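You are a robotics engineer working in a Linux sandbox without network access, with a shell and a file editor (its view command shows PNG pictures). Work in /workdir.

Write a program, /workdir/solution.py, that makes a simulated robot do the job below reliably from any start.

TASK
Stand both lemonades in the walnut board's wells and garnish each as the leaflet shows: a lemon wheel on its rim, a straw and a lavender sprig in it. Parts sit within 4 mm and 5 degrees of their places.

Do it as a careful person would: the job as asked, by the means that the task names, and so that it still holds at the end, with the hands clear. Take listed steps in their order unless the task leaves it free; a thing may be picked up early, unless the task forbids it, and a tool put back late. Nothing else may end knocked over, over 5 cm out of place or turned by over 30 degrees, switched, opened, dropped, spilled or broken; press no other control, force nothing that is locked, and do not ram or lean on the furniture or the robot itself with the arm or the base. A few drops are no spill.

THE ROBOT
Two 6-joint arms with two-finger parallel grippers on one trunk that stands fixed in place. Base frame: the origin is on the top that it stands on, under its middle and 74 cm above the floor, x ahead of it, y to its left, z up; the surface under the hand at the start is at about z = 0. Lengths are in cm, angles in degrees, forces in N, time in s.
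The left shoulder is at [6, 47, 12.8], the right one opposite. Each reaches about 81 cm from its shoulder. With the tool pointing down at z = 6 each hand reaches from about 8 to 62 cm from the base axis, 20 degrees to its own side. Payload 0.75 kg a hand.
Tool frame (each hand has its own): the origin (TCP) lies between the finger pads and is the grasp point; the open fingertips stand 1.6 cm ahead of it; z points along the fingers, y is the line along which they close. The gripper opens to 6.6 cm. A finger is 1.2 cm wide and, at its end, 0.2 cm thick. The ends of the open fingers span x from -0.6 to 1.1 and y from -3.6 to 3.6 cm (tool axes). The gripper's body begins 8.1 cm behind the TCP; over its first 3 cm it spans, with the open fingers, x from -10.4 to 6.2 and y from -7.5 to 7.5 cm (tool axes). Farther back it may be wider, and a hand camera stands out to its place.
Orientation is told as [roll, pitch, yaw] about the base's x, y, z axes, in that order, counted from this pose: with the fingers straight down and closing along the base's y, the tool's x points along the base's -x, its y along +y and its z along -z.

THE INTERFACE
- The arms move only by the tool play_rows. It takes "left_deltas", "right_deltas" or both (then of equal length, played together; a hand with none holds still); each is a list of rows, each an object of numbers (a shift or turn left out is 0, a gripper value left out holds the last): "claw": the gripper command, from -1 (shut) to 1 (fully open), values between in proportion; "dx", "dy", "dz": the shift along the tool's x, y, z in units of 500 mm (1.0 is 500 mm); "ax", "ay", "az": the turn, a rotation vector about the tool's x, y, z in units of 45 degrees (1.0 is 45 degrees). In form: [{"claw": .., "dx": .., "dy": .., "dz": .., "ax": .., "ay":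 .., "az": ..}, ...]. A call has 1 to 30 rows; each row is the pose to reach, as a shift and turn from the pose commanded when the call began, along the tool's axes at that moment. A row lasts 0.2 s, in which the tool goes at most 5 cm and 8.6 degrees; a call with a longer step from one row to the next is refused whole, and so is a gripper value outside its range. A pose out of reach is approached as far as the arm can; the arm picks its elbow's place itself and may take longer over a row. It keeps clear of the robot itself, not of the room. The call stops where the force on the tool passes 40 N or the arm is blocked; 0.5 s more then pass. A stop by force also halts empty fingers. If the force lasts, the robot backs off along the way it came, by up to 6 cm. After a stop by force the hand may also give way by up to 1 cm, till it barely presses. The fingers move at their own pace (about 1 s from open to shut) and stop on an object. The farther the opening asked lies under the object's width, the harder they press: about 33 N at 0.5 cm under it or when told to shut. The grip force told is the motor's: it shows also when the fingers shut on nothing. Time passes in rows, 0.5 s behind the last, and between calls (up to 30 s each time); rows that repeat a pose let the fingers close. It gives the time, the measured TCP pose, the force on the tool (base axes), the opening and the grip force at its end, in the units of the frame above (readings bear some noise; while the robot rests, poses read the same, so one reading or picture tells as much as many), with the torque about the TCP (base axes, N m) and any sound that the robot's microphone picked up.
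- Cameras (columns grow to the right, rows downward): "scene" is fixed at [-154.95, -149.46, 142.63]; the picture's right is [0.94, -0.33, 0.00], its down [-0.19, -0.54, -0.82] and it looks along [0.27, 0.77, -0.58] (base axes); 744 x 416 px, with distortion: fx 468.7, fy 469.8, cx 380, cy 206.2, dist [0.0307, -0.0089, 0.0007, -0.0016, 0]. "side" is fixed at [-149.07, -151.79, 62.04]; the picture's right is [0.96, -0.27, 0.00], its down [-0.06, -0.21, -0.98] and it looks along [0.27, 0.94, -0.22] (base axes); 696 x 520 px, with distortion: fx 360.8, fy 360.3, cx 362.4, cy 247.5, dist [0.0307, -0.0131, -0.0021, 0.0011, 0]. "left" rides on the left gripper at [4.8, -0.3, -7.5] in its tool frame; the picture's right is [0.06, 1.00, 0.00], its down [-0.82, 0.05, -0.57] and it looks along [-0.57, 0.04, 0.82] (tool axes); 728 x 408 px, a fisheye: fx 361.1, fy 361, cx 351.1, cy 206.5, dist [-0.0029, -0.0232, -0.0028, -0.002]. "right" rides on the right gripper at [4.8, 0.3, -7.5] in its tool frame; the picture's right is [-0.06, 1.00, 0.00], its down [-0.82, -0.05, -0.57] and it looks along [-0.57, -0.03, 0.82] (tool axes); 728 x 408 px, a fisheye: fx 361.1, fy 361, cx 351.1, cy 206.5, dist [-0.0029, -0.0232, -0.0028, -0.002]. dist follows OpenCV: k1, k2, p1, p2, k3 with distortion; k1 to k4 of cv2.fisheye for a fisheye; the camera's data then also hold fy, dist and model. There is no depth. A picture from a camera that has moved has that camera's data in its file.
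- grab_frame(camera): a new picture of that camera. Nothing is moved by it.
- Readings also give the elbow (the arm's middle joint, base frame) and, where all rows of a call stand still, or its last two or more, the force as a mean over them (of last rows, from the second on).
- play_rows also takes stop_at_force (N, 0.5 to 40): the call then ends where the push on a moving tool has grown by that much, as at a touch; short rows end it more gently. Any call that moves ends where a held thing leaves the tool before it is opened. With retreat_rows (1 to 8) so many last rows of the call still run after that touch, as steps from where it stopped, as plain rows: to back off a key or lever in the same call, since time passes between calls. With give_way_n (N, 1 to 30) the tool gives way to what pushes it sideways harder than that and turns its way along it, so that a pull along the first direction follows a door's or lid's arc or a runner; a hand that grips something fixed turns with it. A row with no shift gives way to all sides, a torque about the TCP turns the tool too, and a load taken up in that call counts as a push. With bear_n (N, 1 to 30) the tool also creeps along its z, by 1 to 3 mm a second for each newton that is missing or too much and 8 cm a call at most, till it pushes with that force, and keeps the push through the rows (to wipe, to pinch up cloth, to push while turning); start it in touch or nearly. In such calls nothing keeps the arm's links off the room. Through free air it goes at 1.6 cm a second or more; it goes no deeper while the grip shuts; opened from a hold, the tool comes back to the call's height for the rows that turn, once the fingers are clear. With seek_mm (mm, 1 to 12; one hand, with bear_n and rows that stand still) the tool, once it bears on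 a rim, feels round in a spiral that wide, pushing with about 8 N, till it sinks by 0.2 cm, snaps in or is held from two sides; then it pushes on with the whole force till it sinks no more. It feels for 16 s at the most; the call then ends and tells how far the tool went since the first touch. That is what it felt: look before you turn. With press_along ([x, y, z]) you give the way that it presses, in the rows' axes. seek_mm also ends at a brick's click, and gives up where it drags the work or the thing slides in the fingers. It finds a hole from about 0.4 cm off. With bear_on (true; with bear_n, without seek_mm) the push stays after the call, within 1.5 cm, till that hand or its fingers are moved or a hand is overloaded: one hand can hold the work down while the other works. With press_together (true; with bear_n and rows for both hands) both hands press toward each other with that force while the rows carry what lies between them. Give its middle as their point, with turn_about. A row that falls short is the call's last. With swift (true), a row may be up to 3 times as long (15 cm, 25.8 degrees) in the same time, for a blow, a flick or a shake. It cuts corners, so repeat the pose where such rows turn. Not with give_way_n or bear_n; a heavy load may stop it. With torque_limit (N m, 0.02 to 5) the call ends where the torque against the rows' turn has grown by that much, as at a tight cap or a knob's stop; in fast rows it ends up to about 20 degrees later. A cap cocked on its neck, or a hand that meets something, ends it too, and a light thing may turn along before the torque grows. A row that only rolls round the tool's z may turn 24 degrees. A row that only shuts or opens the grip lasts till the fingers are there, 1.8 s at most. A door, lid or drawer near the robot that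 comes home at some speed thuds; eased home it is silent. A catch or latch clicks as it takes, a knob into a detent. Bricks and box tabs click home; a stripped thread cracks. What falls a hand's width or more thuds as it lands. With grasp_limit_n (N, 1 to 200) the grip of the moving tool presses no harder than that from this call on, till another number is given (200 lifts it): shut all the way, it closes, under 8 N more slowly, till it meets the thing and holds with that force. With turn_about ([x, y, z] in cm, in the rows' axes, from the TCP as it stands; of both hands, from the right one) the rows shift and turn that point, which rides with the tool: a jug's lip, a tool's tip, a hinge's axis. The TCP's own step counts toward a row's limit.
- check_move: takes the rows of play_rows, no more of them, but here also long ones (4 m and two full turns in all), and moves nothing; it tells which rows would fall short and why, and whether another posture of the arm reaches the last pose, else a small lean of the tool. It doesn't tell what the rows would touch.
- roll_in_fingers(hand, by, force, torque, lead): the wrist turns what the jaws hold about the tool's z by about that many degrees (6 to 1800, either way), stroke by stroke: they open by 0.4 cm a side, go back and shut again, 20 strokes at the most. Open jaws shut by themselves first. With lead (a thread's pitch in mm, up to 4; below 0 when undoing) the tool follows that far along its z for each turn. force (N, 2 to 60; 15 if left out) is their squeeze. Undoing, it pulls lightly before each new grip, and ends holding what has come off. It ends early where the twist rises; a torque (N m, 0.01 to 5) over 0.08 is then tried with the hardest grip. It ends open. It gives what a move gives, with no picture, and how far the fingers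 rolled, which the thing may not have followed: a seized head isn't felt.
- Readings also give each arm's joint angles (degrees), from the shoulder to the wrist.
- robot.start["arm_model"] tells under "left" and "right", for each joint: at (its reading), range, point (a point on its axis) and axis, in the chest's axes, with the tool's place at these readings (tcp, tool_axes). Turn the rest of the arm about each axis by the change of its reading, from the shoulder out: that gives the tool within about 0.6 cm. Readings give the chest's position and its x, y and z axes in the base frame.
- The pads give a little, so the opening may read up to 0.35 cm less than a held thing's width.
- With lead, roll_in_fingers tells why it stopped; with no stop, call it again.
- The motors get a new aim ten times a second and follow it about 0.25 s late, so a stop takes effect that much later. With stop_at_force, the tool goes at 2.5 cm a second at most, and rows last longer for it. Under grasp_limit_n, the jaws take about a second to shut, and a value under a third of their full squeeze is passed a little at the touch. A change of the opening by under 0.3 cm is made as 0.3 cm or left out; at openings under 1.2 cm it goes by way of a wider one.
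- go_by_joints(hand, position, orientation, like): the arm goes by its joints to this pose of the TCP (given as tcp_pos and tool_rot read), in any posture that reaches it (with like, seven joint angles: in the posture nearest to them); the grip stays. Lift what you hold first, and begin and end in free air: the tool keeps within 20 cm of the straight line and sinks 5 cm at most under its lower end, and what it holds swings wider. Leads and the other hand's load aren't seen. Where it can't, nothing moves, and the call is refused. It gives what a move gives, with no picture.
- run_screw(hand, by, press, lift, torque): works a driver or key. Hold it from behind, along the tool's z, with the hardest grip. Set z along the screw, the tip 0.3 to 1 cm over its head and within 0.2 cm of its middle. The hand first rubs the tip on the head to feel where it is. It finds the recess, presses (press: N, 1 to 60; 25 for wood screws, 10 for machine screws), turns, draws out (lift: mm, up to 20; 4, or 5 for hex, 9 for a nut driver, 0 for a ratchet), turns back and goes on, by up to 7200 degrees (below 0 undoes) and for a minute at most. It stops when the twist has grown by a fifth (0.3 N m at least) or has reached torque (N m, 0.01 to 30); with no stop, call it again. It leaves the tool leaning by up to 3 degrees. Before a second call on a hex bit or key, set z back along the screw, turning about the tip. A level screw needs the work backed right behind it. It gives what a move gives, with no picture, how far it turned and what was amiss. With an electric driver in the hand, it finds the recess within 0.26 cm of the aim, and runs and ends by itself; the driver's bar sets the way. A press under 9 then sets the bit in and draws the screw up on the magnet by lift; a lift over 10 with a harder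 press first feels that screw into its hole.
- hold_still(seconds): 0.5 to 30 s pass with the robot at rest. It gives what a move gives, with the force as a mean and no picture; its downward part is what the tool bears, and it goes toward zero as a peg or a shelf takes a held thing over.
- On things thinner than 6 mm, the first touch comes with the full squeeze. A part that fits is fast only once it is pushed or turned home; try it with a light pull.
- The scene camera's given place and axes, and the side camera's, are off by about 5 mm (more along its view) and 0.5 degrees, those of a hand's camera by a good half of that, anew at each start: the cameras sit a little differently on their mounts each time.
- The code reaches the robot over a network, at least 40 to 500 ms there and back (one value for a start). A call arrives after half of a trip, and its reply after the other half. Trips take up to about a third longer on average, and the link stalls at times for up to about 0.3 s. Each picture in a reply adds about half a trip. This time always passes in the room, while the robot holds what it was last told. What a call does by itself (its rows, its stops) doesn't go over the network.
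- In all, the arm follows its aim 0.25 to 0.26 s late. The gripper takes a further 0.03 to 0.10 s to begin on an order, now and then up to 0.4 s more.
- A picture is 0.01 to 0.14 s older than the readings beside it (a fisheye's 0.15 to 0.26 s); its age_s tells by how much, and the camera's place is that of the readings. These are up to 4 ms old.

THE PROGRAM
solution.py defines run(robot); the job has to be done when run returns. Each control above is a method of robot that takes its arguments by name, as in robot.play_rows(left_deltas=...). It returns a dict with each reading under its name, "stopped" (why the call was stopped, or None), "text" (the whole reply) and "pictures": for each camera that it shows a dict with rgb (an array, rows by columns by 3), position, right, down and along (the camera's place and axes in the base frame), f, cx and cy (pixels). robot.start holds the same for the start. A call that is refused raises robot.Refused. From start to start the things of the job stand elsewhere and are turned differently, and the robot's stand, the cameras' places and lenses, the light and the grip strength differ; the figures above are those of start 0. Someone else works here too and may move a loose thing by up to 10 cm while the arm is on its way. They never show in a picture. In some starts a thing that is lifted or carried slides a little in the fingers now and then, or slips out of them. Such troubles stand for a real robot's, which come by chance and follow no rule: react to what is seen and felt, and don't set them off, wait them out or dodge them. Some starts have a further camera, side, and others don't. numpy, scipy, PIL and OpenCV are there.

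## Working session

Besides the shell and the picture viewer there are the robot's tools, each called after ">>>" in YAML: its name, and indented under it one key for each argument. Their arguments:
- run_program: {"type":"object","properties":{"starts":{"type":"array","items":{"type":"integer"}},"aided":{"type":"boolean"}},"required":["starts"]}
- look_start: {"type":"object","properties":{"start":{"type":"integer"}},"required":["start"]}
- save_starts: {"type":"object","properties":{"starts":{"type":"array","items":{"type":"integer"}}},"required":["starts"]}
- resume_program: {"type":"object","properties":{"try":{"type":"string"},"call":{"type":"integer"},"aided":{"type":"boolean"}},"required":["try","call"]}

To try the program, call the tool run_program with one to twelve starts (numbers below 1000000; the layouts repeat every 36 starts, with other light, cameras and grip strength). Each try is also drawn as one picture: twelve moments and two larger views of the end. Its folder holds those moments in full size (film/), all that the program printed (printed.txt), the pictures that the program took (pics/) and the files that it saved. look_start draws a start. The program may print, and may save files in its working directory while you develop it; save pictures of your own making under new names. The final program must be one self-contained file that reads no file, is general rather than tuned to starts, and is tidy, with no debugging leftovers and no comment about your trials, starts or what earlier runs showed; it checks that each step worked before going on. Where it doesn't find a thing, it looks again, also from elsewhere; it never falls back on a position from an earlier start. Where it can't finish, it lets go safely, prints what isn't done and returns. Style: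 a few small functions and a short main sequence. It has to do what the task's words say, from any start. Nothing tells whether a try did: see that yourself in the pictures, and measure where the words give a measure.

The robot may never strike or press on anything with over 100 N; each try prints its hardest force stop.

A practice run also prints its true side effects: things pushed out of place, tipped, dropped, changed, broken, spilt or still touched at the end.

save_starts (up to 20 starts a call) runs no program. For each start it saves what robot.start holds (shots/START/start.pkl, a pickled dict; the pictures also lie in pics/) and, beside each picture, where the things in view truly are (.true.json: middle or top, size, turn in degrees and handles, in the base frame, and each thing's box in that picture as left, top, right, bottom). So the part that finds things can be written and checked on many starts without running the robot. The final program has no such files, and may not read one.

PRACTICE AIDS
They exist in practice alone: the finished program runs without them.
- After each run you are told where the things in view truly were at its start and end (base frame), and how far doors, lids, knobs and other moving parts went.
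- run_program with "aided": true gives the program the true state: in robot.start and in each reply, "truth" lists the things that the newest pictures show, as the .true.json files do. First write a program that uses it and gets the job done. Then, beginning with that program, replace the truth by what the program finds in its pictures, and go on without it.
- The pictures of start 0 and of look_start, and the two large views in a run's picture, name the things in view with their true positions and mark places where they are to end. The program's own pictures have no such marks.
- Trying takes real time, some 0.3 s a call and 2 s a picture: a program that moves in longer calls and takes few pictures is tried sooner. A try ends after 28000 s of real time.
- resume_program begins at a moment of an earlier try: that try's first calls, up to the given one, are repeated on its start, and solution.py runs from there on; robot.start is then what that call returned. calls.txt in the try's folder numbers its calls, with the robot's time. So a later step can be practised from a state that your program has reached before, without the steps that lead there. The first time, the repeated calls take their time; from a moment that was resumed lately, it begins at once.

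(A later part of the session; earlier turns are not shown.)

>>> run_program:
  starts: [36,39,40,42,45,46,48,49,50,52,53,54]

```text
start 36: the program ran to its end; ended at 2597 s after 1260 calls; force stops 0; side effects: none; picture: runs/048_start36/film.png
truly, at the start (base frame, cm): walnut serving board middle [20.1, -0.5, 0.9], turned -94.0 degrees; slim lemonade glass middle [15.6, 18.7, 7.5], turned -124.0 degrees; slit lemon wheel middle [6.8, -22.1, 3.2], turned -32.0 degrees; copper straw middle [25.2, -22.7, 10.6], turned -79.0 degrees; cut lavender sprig middle [27.7, 19.5, 11.2], turned -91.0 degrees; slim lemonade glass middle [11.2, 33.9, 7.5], turned -74.0 degrees; slit lemon wheel middle [3.9, -26.8, 3.2], turned -32.0 degrees; copper straw middle [26.3, -28.2, 10.6], turned -79.0 degrees; cut lavender sprig middle [35.2, 28.8, 11.2], turned -111.0 degrees; leaflet middle [42.7, -6.6, 13.3], turned -89.0 degrees; white bud vase middle [27.1, 22.0, 3.5], turned -90.0 degrees; bamboo straw holder middle [25.7, -25.4, 2.5], turned -79.0 degrees; white bud vase middle [35.0, 31.4, 3.5], turned -109.0 degrees; steel garnish dish middle [8.2, -26.2, 1.8], turned -122.0 degrees
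truly, at the end (base frame, cm): walnut serving board middle [20.1, -0.5, 0.9], turned -94.0 degrees; slim lemonade glass middle [19.9, -6.6, 8.3], turned -131.0 degrees; slit lemon wheel middle [20.7, 8.2, 15.4], turned -92.0 degrees; copper straw middle [20.7, -6.1, 12.0], turned -71.0 degrees; cut lavender sprig middle [19.4, -6.0, 13.5], turned -104.0 degrees; slim lemonade glass middle [20.5, 5.5, 8.3], turned 82.0 degrees; slit lemon wheel middle [19.9, -9.3, 15.4], turned -95.0 degrees; copper straw middle [21.0, 4.9, 12.0], turned -25.0 degrees; cut lavender sprig middle [19.4, 5.0, 13.5], turned -69.0 degrees; bamboo straw holder middle [25.8, -25.4, 2.5], turned -79.0 degrees; white bud vase middle [35.0, 31.4, 3.5], turned -109.0 degrees; white bud vase middle [27.1, 22.0, 3.5], turned -90.0 degrees; steel garnish dish middle [8.2, -26.2, 1.8], turned -122.0 degrees
the right lavender sprig is not in its place
the right lavender sprig is not in its place

start 39: the program ran to its end; ended at 1998 s after 1191 calls; force stops 0; side effects: none; picture: runs/048_start39/film.png
truly, at the start (base frame, cm): walnut serving board middle [18.0, 4.5, 0.9], turned -93.0 degrees; slim lemonade glass middle [5.2, 10.1, 7.5], turned -68.0 degrees; slit lemon wheel middle [20.1, -21.1, 3.2], turned 9.0 degrees; copper straw middle [33.7, -22.4, 10.6], turned -70.0 degrees; cut lavender sprig middle [29.3, 18.6, 11.2], turned -89.0 degrees; slim lemonade glass middle [7.5, 26.5, 7.5], turned -72.0 degrees; slit lemon wheel middle [21.0, -26.6, 3.2], turned 9.0 degrees; copper straw middle [35.6, -27.7, 10.6], turned -70.0 degrees; cut lavender sprig middle [15.7, 32.7, 11.2], turned -91.0 degrees; leaflet middle [48.0, 12.8, 13.3], turned -103.0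 degrees; white bud vase middle [28.6, 21.1, 3.5], turned -88.0 degrees; bamboo straw holder middle [34.6, -25.0, 2.5], turned -70.0 degrees; steel garnish dish middle [23.8, -23.3, 1.8], turned -81.0 degrees; white bud vase middle [14.6, 35.0, 3.5], turned -89.0 degrees
truly, at the end (base frame, cm): walnut serving board middle [18.0, 4.5, 0.9], turned -93.0 degrees; slim lemonade glass middle [17.7, -1.4, 8.3], turned -58.0 degrees; slit lemon wheel middle [18.6, 13.1, 15.4], turned 90.0 degrees; copper straw middle [18.5, -0.8, 12.0], turned -69.0 degrees; cut lavender sprig middle [17.2, -0.8, 13.5], turned -64.0 degrees; slim lemonade glass middle [18.4, 10.4, 8.3], turned -77.0 degrees; slit lemon wheel middle [17.7, -4.0, 15.4], turned 88.0 degrees; copper straw middle [18.7, 9.9, 12.0], turned -38.0 degrees; cut lavender sprig middle [18.0, 12.2, 13.2], turned 15.0 degrees; white bud vase middle [14.6, 35.0, 3.5], turned -89.0 degrees; steel garnish dish middle [23.8, -23.3, 1.8], turned -81.0 degrees; bamboo straw holder middle [34.6, -25.0, 2.5], turned -70.0 degrees; leaflet middle [48.0, 12.8, 13.3], turned -103.0 degrees
the lemon wheel has slipped out of the fingers
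the straw is not where it was
the straw is not where it was
the right lavender sprig is not in its place

start 40: the program ran to its end; ended at 1777 s after 943 calls; force stops 0; side effects: gn sprig2 broken; picture: runs/048_start40/film.png
truly, at the start (base frame, cm): walnut serving board middle [16.5, 2.7, 0.9], turned -104.0 degrees; slim lemonade glass middle [13.7, 22.0, 7.5], turned -62.0 degrees; slit lemon wheel middle [10.4, -20.9, 3.2], turned 3.0 degrees; copper straw middle [24.1, -21.2, 10.6], turned -84.0 degrees; cut lavender sprig middle [28.0, 18.3, 11.2], turned -88.0 degrees; slim lemonade glass middle [2.0, 30.1, 7.5], turned -107.0 degrees; slit lemon wheel middle [10.7, -26.5, 3.2], turned 3.0 degrees; copper straw middle [24.7, -26.7, 10.6], turned -84.0 degrees; cut lavender sprig middle [37.5, 23.4, 11.2], turned -56.0 degrees; leaflet middle [44.3, -8.6, 13.3], turned -97.0 degrees; white bud vase middle [27.2, 20.8, 3.5], turned -87.0 degrees; white bud vase middle [35.3, 24.7, 3.5], turned -54.0 degrees; bamboo straw holder middle [24.4, -24.0, 2.5], turned -84.0 degrees; steel garnish dish middle [13.9, -23.6, 1.8], turned -87.0 degrees
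truly, at the end (base frame, cm): walnut serving board middle [16.5, 2.7, 0.9], turned -104.0 degrees; slim lemonade glass middle [15.1, -3.0, 8.3], turned -65.0 degrees; slit lemon wheel middle [18.4, 11.2, 15.4], turned 76.0 degrees; copper straw middle [15.8, -2.7, 12.0], turned -67.0 degrees; cut lavender sprig middle [14.3, -2.1, 13.5], turned -55.0 degrees; slim lemonade glass middle [17.8, 8.5, 8.3], turned -38.0 degrees; slit lemon wheel middle [14.5, -5.7, 15.4], turned 76.0 degrees; copper straw middle [18.1, 7.9, 12.0], turned -56.0 degrees; cut lavender sprig middle [16.9, 8.3, 13.5], turned -67.0 degrees; bamboo straw holder middle [24.4, -24.0, 2.5], turned -84.0 degrees; steel garnish dish middle [13.9, -23.6, 1.8], turned -87.0 degrees; white bud vase middle [27.2, 20.8, 3.5], turned -87.0 degrees; white bud vase middle [35.3, 24.7, 3.5], turned -54.0 degrees

start 42: the program ran to its end; ended at 1612 s after 929 calls; force stops 0; side effects: none; picture: runs/048_start42/film.png
truly, at the start (base frame, cm): walnut serving board middle [16.3, 2.4, 0.9], turned -90.0 degrees; slim lemonade glass middle [3.4, 11.2, 7.5], turned -55.0 degrees; slit lemon wheel middle [12.5, -24.4, 3.2], turned -8.0 degrees; copper straw middle [27.6, -19.4, 10.6], turned -103.0 degrees; cut lavender sprig middle [17.7, 23.6, 11.2], turned -75.0 degrees; slim lemonade glass middle [3.3, 24.2, 7.5], turned -105.0 degrees; slit lemon wheel middle [11.7, -30.0, 3.2], turned -8.0 degrees; copper straw middle [26.3, -24.8, 10.6], turned -103.0 degrees; cut lavender sprig middle [28.2, 19.7, 11.2], turned -74.0 degrees; white bud vase middle [26.6, 21.6, 3.5], turned -72.0 degrees; bamboo straw holder middle [26.9, -22.1, 2.5], turned -103.0 degrees; leaflet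 middle [48.7, -5.1, 13.3], turned -78.0 degrees; white bud vase middle [16.4, 25.9, 3.5], turned -74.0 degrees; steel garnish dish middle [15.4, -27.7, 1.8], turned -98.0 degrees
truly, at the end (base frame, cm): walnut serving board middle [16.3, 2.5, 0.9], turned -90.0 degrees; slim lemonade glass middle [16.4, 8.4, 8.3], turned -34.0 degrees; slit lemon wheel middle [16.4, -6.1, 15.4], turned 91.0 degrees; copper straw middle [17.0, -2.7, 12.0], turned -87.0 degrees; cut lavender sprig middle [15.7, -2.9, 13.5], turned -33.0 degrees; slim lemonade glass middle [16.2, -3.4, 8.3], turned -82.0 degrees; slit lemon wheel middle [16.7, 11.1, 15.4], turned 89.0 degrees; copper straw middle [17.1, 7.8, 12.0], turned -65.0 degrees; cut lavender sprig middle [15.8, 7.8, 13.5], turned -31.0 degrees; white bud vase middle [16.4, 25.9, 3.5], turned -74.0 degrees; steel garnish dish middle [15.4, -27.7, 1.8], turned -98.0 degrees; white bud vase middle [26.6, 21.6, 3.5], turned -72.0 degrees; bamboo straw holder middle [26.9, -22.1, 2.5], turned -103.0 degrees

start 45: the program ran to its end; ended at 1472 s after 931 calls; force stops 0; side effects: none; picture: runs/048_start45/film.png
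truly, at the start (base frame, cm): walnut serving board middle [17.1, -1.3, 0.9], turned -102.0 degrees; slim lemonade glass middle [18.9, 17.7, 7.5], turned -106.0 degrees; slit lemon wheel middle [5.9, -23.3, 3.2], turned -22.0 degrees; copper straw middle [20.0, -25.5, 10.6], turned -93.0 degrees; cut lavender sprig middle [27.7, 19.5, 11.2], turned -91.0 degrees; slim lemonade glass middle [10.0, 27.7, 7.5], turned -75.0 degrees; slit lemon wheel middle [3.8, -28.5, 3.2], turned -22.0 degrees; copper straw middle [19.7, -31.1, 10.6], turned -93.0 degrees; cut lavender sprig middle [23.0, 33.0, 11.2], turned -123.0 degrees; white bud vase middle [27.1, 22.0, 3.5], turned -90.0 degrees; leaflet middle [48.2, 1.0, 13.3], turned -104.0 degrees; bamboo straw holder middle [19.9, -28.3, 2.5], turned -93.0 degrees; white bud vase middle [23.3, 35.5, 3.5], turned -121.0 degrees; steel garnish dish middle [8.0, -27.1, 1.8], turned -112.0 degrees
truly, at the end (base frame, cm): walnut serving board middle [17.1, -1.3, 0.9], turned -102.0 degrees; slim lemonade glass middle [18.4, 4.5, 8.3], turned -155.0 degrees; slit lemon wheel middle [15.2, -9.8, 15.4], turned -103.0 degrees; copper straw middle [16.2, -6.9, 12.0], turned -99.0 degrees; cut lavender sprig middle [15.0, -6.4, 13.5], turned -72.0 degrees; slim lemonade glass middle [15.7, -7.1, 8.3], turned -67.0 degrees; slit lemon wheel middle [18.9, 7.2, 15.4], turned 76.0 degrees; copper straw middle [18.9, 3.8, 12.0], turned -34.0 degrees; cut lavender sprig middle [17.6, 4.2, 13.5], turned -97.0 degrees; white bud vase middle [23.3, 35.5, 3.5], turned -121.0 degrees; bamboo straw holder middle [19.9, -28.3, 2.5], turned -93.0 degrees; steel garnish dish middle [7.9, -27.1, 1.8], turned -112.0 degrees

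start 46: the program ran to its end; ended at 1943 s after 1111 calls; force stops 0; side effects: none; picture: runs/048_start46/film.png
truly, at the start (base frame, cm): walnut serving board middle [16.5, 0.6, 0.9], turned -114.0 degrees; slim lemonade glass middle [8.0, 22.4, 7.5], turned -72.0 degrees; slit lemon wheel middle [0.7, -22.4, 3.2], turned 24.0 degrees; copper straw middle [25.7, -19.0, 10.6], turned -96.0 degrees; cut lavender sprig middle [23.3, 18.7, 11.2], turned -58.0 degrees; slim lemonade glass middle [16.0, 36.1, 7.5], turned -99.0 degrees; slit lemon wheel middle [2.9, -27.6, 3.2], turned 24.0 degrees; copper straw middle [25.1, -24.6, 10.6], turned -96.0 degrees; cut lavender sprig middle [34.0, 30.1, 11.2], turned -72.0 degrees; leaflet middle [44.9, 1.4, 13.3], turned -84.0 degrees; bamboo straw holder middle [25.4, -21.8, 2.5], turned -96.0 degrees; white bud vase middle [21.5, 20.4, 3.5], turned -57.0 degrees; white bud vase middle [32.2, 32.0, 3.5], turned -70.0 degrees; steel garnish dish middle [4.9, -23.7, 1.8], turned -66.0 degrees
truly, at the end (base frame, cm): walnut serving board middle [16.5, 0.6, 0.9], turned -114.0 degrees; slim lemonade glass middle [14.1, -5.1, 8.3], turned -55.0 degrees; slit lemon wheel middle [13.1, -7.6, 15.4], turned 66.0 degrees; copper straw middle [15.0, -4.7, 12.0], turned -71.0 degrees; cut lavender sprig middle [13.8, -4.4, 13.5], turned -31.0 degrees; slim lemonade glass middle [18.8, 6.1, 8.3], turned 137.0 degrees; slit lemon wheel middle [19.8, 8.6, 15.4], turned 66.0 degrees; copper straw middle [19.2, 5.3, 12.0], turned -64.0 degrees; cut lavender sprig middle [18.0, 6.0, 13.5], turned -58.0 degrees; white bud vase middle [32.2, 32.0, 3.5], turned -70.0 degrees; bamboo straw holder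 middle [25.4, -21.8, 2.5], turned -96.0 degrees; white bud vase middle [21.5, 20.4, 3.5], turned -57.0 degrees; steel garnish dish middle [4.8, -23.7, 1.8], turned -66.0 degrees
the left lavender sprig is not in its place

start 48: the program ran to its end; ended at 2002 s after 1120 calls; force stops 0; side effects: gn wheel2 broken; picture: runs/048_start48/film.png
truly, at the start (base frame, cm): walnut serving board middle [17.1, 1.6, 0.9], turned -90.0 degrees; slim lemonade glass middle [7.5, 19.5, 7.5], turned -81.0 degrees; slit lemon wheel middle [10.1, -20.3, 3.2], turned 12.0 degrees; copper straw middle [25.5, -18.9, 10.6], turned -81.0 degrees; cut lavender sprig middle [27.4, 18.3, 11.2], turned -85.0 degrees; slim lemonade glass middle [17.9, 20.7, 7.5], turned -66.0 degrees; slit lemon wheel middle [11.2, -25.8, 3.2], turned 12.0 degrees; copper straw middle [26.3, -24.4, 10.6], turned -81.0 degrees; cut lavender sprig middle [25.8, 30.3, 11.2], turned -110.0 degrees; white bud vase middle [26.5, 20.7, 3.5], turned -84.0 degrees; leaflet middle [46.9, 0.6, 13.3], turned -104.0 degrees; bamboo straw holder middle [25.9, -21.6, 2.5], turned -81.0 degrees; white bud vase middle [25.5, 32.9, 3.5], turned -108.0 degrees; steel garnish dish middle [13.9, -22.4, 1.8], turned -78.0 degrees
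truly, at the end (base frame, cm): walnut serving board middle [17.1, 1.6, 0.9], turned -90.0 degrees; slim lemonade glass middle [16.9, -4.5, 8.3], turned -86.0 degrees; slit lemon wheel middle [17.2, 10.2, 15.4], turned 92.0 degrees; copper straw middle [17.6, -3.7, 12.0], turned -61.0 degrees; cut lavender sprig middle [16.4, -3.9, 13.5], turned -158.0 degrees; slim lemonade glass middle [17.2, 7.5, 8.3], turned -95.0 degrees; slit lemon wheel middle [17.0, -7.2, 15.4], turned 90.0 degrees; copper straw middle [18.0, 7.1, 12.0], turned -46.0 degrees; cut lavender sprig middle [16.8, 7.1, 13.5], turned -58.0 degrees; white bud vase middle [25.5, 32.9, 3.5], turned -108.0 degrees; bamboo straw holder middle [25.9, -21.6, 2.5], turned -81.0 degrees; white bud vase middle [26.4, 20.7, 3.5], turned -83.0 degrees; steel garnish dish middle [13.9, -22.4, 1.8], turned -78.0 degrees
the lemon wheel has slipped out of the fingers
the lavender sprig has slipped out of the fingers
the right lavender sprig is not in its place

start 49: the program ran to its end; ended at 1554 s after 954 calls; force stops 0; side effects: none; picture: runs/048_start49/film.png
truly, at the start (base frame, cm): walnut serving board middle [25.0, 1.6, 0.9], turned -91.0 degrees; slim lemonade glass middle [19.4, 24.7, 7.5], turned -93.0 degrees; slit lemon wheel middle [7.5, -14.1, 3.2], turned -24.0 degrees; copper straw middle [22.2, -24.4, 10.6], turned -95.0 degrees; cut lavender sprig middle [33.3, 14.8, 11.2], turned -97.0 degrees; slim lemonade glass middle [0.9, 31.9, 7.5], turned -86.0 degrees; slit lemon wheel middle [5.3, -19.2, 3.2], turned -24.0 degrees; copper straw middle [21.7, -30.0, 10.6], turned -95.0 degrees; cut lavender sprig middle [22.9, 33.7, 11.2], turned -59.0 degrees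; white bud vase middle [32.9, 17.3, 3.5], turned -96.0 degrees; leaflet middle [50.9, -6.2, 13.3], turned -94.0 degrees; bamboo straw holder middle [22.0, -27.2, 2.5], turned -95.0 degrees; white bud vase middle [20.8, 35.1, 3.5], turned -57.0 degrees; steel garnish dish middle [9.5, -18.0, 1.8], turned -114.0 degrees
truly, at the end (base frame, cm): walnut serving board middle [25.0, 1.6, 0.9], turned -91.0 degrees; slim lemonade glass middle [24.8, -4.6, 8.3], turned -127.0 degrees; slit lemon wheel middle [25.1, 10.5, 15.4], turned -90.0 degrees; copper straw middle [25.4, -3.9, 12.0], turned -90.0 degrees; cut lavender sprig middle [24.2, -4.1, 13.5], turned -45.0 degrees; slim lemonade glass middle [25.0, 7.7, 8.3], turned 101.0 degrees; slit lemon wheel middle [24.7, -7.3, 15.4], turned -90.0 degrees; copper straw middle [25.7, 7.0, 12.0], turned -80.0 degrees; cut lavender sprig middle [24.4, 7.1, 13.5], turned -24.0 degrees; white bud vase middle [20.8, 35.1, 3.5], turned -57.0 degrees; bamboo straw holder middle [22.0, -27.2, 2.5], turned -95.0 degrees; steel garnish dish middle [9.5, -18.0, 1.8], turned -114.0 degrees; white bud vase middle [32.9, 17.3, 3.5], turned -96.0 degrees

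start 50: the program ran to its end; ended at 1901 s after 1114 calls; force stops 0; side effects: none; picture: runs/048_start50/film.png
truly, at the start (base frame, cm): walnut serving board middle [16.7, 4.3, 0.9], turned -97.0 degrees; slim lemonade glass middle [7.1, 24.8, 7.5], turned -81.0 degrees; slit lemon wheel middle [9.5, -24.5, 3.2], turned -14.0 degrees; copper straw middle [26.2, -14.9, 10.6], turned -107.0 degrees; cut lavender sprig middle [29.5, 17.4, 11.2], turned -89.0 degrees; slim lemonade glass middle [12.1, 34.9, 7.5], turned -70.0 degrees; slit lemon wheel middle [8.1, -29.9, 3.2], turned -14.0 degrees; copper straw middle [24.6, -20.3, 10.6], turned -107.0 degrees; cut lavender sprig middle [29.5, 33.8, 11.2], turned -115.0 degrees; leaflet middle [47.1, 6.5, 13.3], turned -93.0 degrees; white bud vase middle [28.8, 19.9, 3.5], turned -88.0 degrees; white bud vase middle [29.5, 36.4, 3.5], turned -113.0 degrees; bamboo straw holder middle [25.4, -17.6, 2.5], turned -107.0 degrees; steel garnish dish middle [12.0, -28.0, 1.8], turned -104.0 degrees
truly, at the end (base frame, cm): walnut serving board middle [16.7, 4.3, 0.9], turned -97.0 degrees; slim lemonade glass middle [15.8, -1.9, 8.3], turned -58.0 degrees; slit lemon wheel middle [15.5, -4.5, 15.4], turned 81.0 degrees; copper straw middle [16.4, -1.5, 12.0], turned -89.0 degrees; cut lavender sprig middle [15.2, -1.1, 13.5], turned 69.0 degrees; slim lemonade glass middle [17.6, 10.1, 8.3], turned 153.0 degrees; slit lemon wheel middle [17.8, 12.8, 15.4], turned 85.0 degrees; copper straw middle [18.1, 9.5, 12.0], turned -79.0 degrees; cut lavender sprig middle [16.8, 9.7, 13.5], turned -83.0 degrees; white bud vase middle [29.5, 36.4, 3.5], turned -113.0 degrees; steel garnish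 dish middle [11.9, -28.0, 1.8], turned -104.0 degrees; white bud vase middle [28.8, 19.9, 3.5], turned -88.0 degrees; bamboo straw holder middle [25.4, -17.6, 2.5], turned -107.0 degrees
the right lavender sprig is not in its place

start 52: the program ran to its end; ended at 2212 s after 1098 calls; force stops 0; side effects: gn sprig2 broken; picture: runs/048_start52/film.png
truly, at the start (base frame, cm): walnut serving board middle [18.1, 0.2, 0.9], turned -98.0 degrees; slim lemonade glass middle [1.8, 11.4, 7.5], turned -68.0 degrees; slit lemon wheel middle [5.1, -23.0, 3.2], turned -20.0 degrees; copper straw middle [22.0, -24.1, 10.6], turned -87.0 degrees; cut lavender sprig middle [19.1, 23.2, 11.2], turned -98.0 degrees; slim lemonade glass middle [9.3, 32.5, 7.5], turned -103.0 degrees; slit lemon wheel middle [3.1, -28.2, 3.2], turned -20.0 degrees; copper straw middle [22.3, -29.7, 10.6], turned -87.0 degrees; cut lavender sprig middle [33.3, 32.7, 11.2], turned -88.0 degrees; leaflet middle [46.2, -4.5, 13.3], turned -97.0 degrees; white bud vase middle [18.7, 25.8, 3.5], turned -97.0 degrees; bamboo straw holder middle [22.1, -26.9, 2.5], turned -87.0 degrees; white bud vase middle [32.1, 35.0, 3.5], turned -86.0 degrees; steel garnish dish middle [7.3, -26.7, 1.8], turned -110.0 degrees
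truly, at the end (base frame, cm): walnut serving board middle [18.1, 0.2, 0.9], turned -98.0 degrees; slim lemonade glass middle [17.3, -5.8, 8.3], turned -34.0 degrees; slit lemon wheel middle [19.2, 8.7, 15.4], turned -97.0 degrees; copper straw middle [18.2, -5.2, 12.0], turned -69.0 degrees; cut lavender sprig middle [17.1, -5.2, 13.5], turned -140.0 degrees; slim lemonade glass middle [18.9, 6.0, 8.3], turned 148.0 degrees; slit lemon wheel middle [17.0, -8.5, 15.4], turned -99.0 degrees; copper straw middle [19.6, 5.4, 12.0], turned -76.0 degrees; cut lavender sprig middle [18.2, 5.6, 13.5], turned -56.0 degrees; bamboo straw holder middle [22.1, -26.9, 2.5], turned -87.0 degrees; white bud vase middle [18.7, 25.8, 3.5], turned -97.0 degrees; white bud vase middle [32.1, 35.0, 3.5], turned -86.0 degrees; steel garnish dish middle [7.3, -26.7, 1.8], turned -110.0 degrees
the right lavender sprig is not in its place

start 53: the program ran to its end; ended at 1639 s after 1000 calls; force stops 0; side effects: none; picture: runs/048_start53/film.png
truly, at the start (base frame, cm): walnut serving board middle [17.5, 3.2, 0.9], turned -84.0 degrees; slim lemonade glass middle [2.6, 12.8, 7.5], turned -97.0 degrees; slit lemon wheel middle [8.5, -17.3, 3.2], turned -18.0 degrees; copper straw middle [22.8, -18.5, 10.6], turned -94.0 degrees; cut lavender sprig middle [28.2, 17.6, 11.2], turned -96.0 degrees; slim lemonade glass middle [3.1, 33.2, 7.5], turned -92.0 degrees; slit lemon wheel middle [6.8, -22.6, 3.2], turned -18.0 degrees; copper straw middle [22.4, -24.1, 10.6], turned -94.0 degrees; cut lavender sprig middle [19.2, 23.4, 11.2], turned -83.0 degrees; white bud vase middle [27.8, 20.1, 3.5], turned -94.0 degrees; white bud vase middle [17.8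, 25.6, 3.5], turned -81.0 degrees; leaflet middle [44.8, -5.5, 13.3], turned -81.0 degrees; bamboo straw holder middle [22.6, -21.3, 2.5], turned -94.0 degrees
truly, at the end (base frame, cm): walnut serving board middle [17.5, 3.2, 0.9], turned -84.0 degrees; slim lemonade glass middle [18.2, -2.9, 8.3], turned -80.0 degrees; slit lemon wheel middle [16.4, 11.9, 15.4], turned 96.0 degrees; copper straw middle [18.6, -2.3, 12.0], turned -89.0 degrees; cut lavender sprig middle [16.1, 8.6, 13.5], turned -34.0 degrees; slim lemonade glass middle [16.7, 9.2, 8.3], turned 89.0 degrees; slit lemon wheel middle [18.6, -5.5, 15.4], turned -85.0 degrees; copper straw middle [17.3, 8.7, 12.0], turned -61.0 degrees; cut lavender sprig middle [17.3, -2.4, 13.5], turned -37.0 degrees; white bud vase middle [17.9, 25.4, 3.6], turned -81.0 degrees; bamboo straw holder middle [22.6, -21.3, 2.5], turned -94.0 degrees; white bud vase middle [27.8, 20.1, 3.5], turned -94.0 degrees; steel garnish dish middle [10.8, -21.0, 1.8], turned -108.0 degrees
no glass is to be seen

start 54: the program ran to its end; ended at 2047 s after 1200 calls; force stops 0; side effects: none; picture: runs/048_start54/film.png
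truly, at the start (base frame, cm): walnut serving board middle [19.9, -1.1, 0.9], turned -91.0 degrees; slim lemonade glass middle [3.5, 14.8, 7.5], turned -94.0 degrees; slit lemon wheel middle [12.3, -21.9, 3.2], turned -18.0 degrees; copper straw middle [25.2, -24.4, 10.6], turned -66.0 degrees; cut lavender sprig middle [26.3, 19.2, 11.2], turned -87.0 degrees; slim lemonade glass middle [15.0, 35.1, 7.5], turned -77.0 degrees; slit lemon wheel middle [10.5, -27.2, 3.2], turned -18.0 degrees; copper straw middle [27.5, -29.5, 10.6], turned -66.0 degrees; cut lavender sprig middle [15.1, 21.8, 11.2], turned -73.0 degrees; leaflet middle [46.7, -1.7, 13.3], turned -99.0 degrees; bamboo straw holder middle [26.3, -27.0, 2.5], turned -66.0 degrees; white bud vase middle [25.5, 21.7, 3.5], turned -86.0 degrees; steel garnish dish middle [14.6, -25.6, 1.8], turned -108.0 degrees; white bud vase middle [13.4, 23.7, 3.5], turned -71.0 degrees
truly, at the end (base frame, cm): walnut serving board middle [19.9, -1.1, 0.9], turned -91.0 degrees; slim lemonade glass middle [19.7, -7.2, 8.3], turned -62.0 degrees; slit lemon wheel middle [20.1, 7.5, 15.4], turned 87.0 degrees; copper straw middle [20.6, -6.6, 12.0], turned -45.0 degrees; cut lavender sprig middle [19.4, 4.2, 13.5], turned -34.0 degrees; slim lemonade glass middle [20.1, 4.8, 8.3], turned 42.0 degrees; slit lemon wheel middle [19.7, -9.9, 15.4], turned 89.0 degrees; copper straw middle [20.7, 4.1, 12.0], turned -69.0 degrees; cut lavender sprig middle [19.2, -6.7, 13.5], turned -162.0 degrees; bamboo straw holder middle [26.3, -26.9, 2.5], turned -66.0 degrees; white bud vase middle [13.4, 23.7, 3.5], turned -71.0 degrees; steel garnish dish middle [14.5, -25.6, 1.8], turned -108.0 degrees; white bud vase middle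 [25.5, 21.6, 3.5], turned -86.0 degrees
the left straw is not in its place
the right lavender sprig is not in its place
```

```bash
cd /workdir; cat runs/048_start39/printed.txt | cut -c1-300; ls runs/048_start39 runs/048_start39/film; ls runs/048_start39/pics | tail -24 | tr '\n' ' '; cat runs/048_start39/pics/$(ls runs/048_start39/pics | grep json | tail -1) | head -c 900
```

```text
the lemon wheel has slipped out of the fingers
the straw is not where it was
the straw is not where it was
the right lavender sprig is not in its place
runs/048_start39:
calls.txt
film
film.png
pics
printed.txt
solution.py

runs/048_start39/film:
00_0s.png
01_55s.png
02_113s.png
03_198s.png
04_315s.png
05_484s.png
06_665s.png
07_865s.png
08_1068s.png
09_1320s.png
10_1626s.png
11_1998s.png
953_left.json 953_left.png 956_left.json 956_left.png 959_left.json 959_left.png 966_right.json 966_right.png 970_right.json 970_right.png 974_right.json 974_right.png 976_left.json 976_left.png 983_left.json 983_left.png 987_left.json 987_left.png 992_left.json 992_left.png 995_left.json 995_left.png 998_left.json 998_left.png {"position": [14.73, 37.94, 27.14], "right": [0.9111, 0.3729, -0.1755], "down": [0.2933, -0.2874, 0.9118], "along": [0.2896, -0.8822, -0.3713], "f": 361.1, "cx": 351.1, "cy": 206.5, "fy": 361.0, "dist": [-0.0029, -0.0232, -0.0028, -0.002], "model": "fisheye", "age_s": 0.18}
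```

```bash
cd /workdir; ls; ls runs | tail -15; wc -l src/*.py; cat runs/048_start39/printed.txt | head -60
```

```text
__pycache__
dev
old
pics
runs
shots
solution.py
src
start0
046_start8
047_start20
047_start30
048_start36
048_start39
048_start40
048_start42
048_start45
048_start46
048_start48
048_start49
048_start50
048_start52
048_start53
048_start54
  172 src/a_geom.py
  172 src/b_view.py
  343 src/c_things.py
  210 src/d_arm.py
  137 src/e_plan.py
  198 src/f_cell.py
  362 src/g_steps.py
   78 src/z_main.py
 1672 total
the lemon wheel has slipped out of the fingers
the straw is not where it was
the straw is not where it was
the right lavender sprig is not in its place
```

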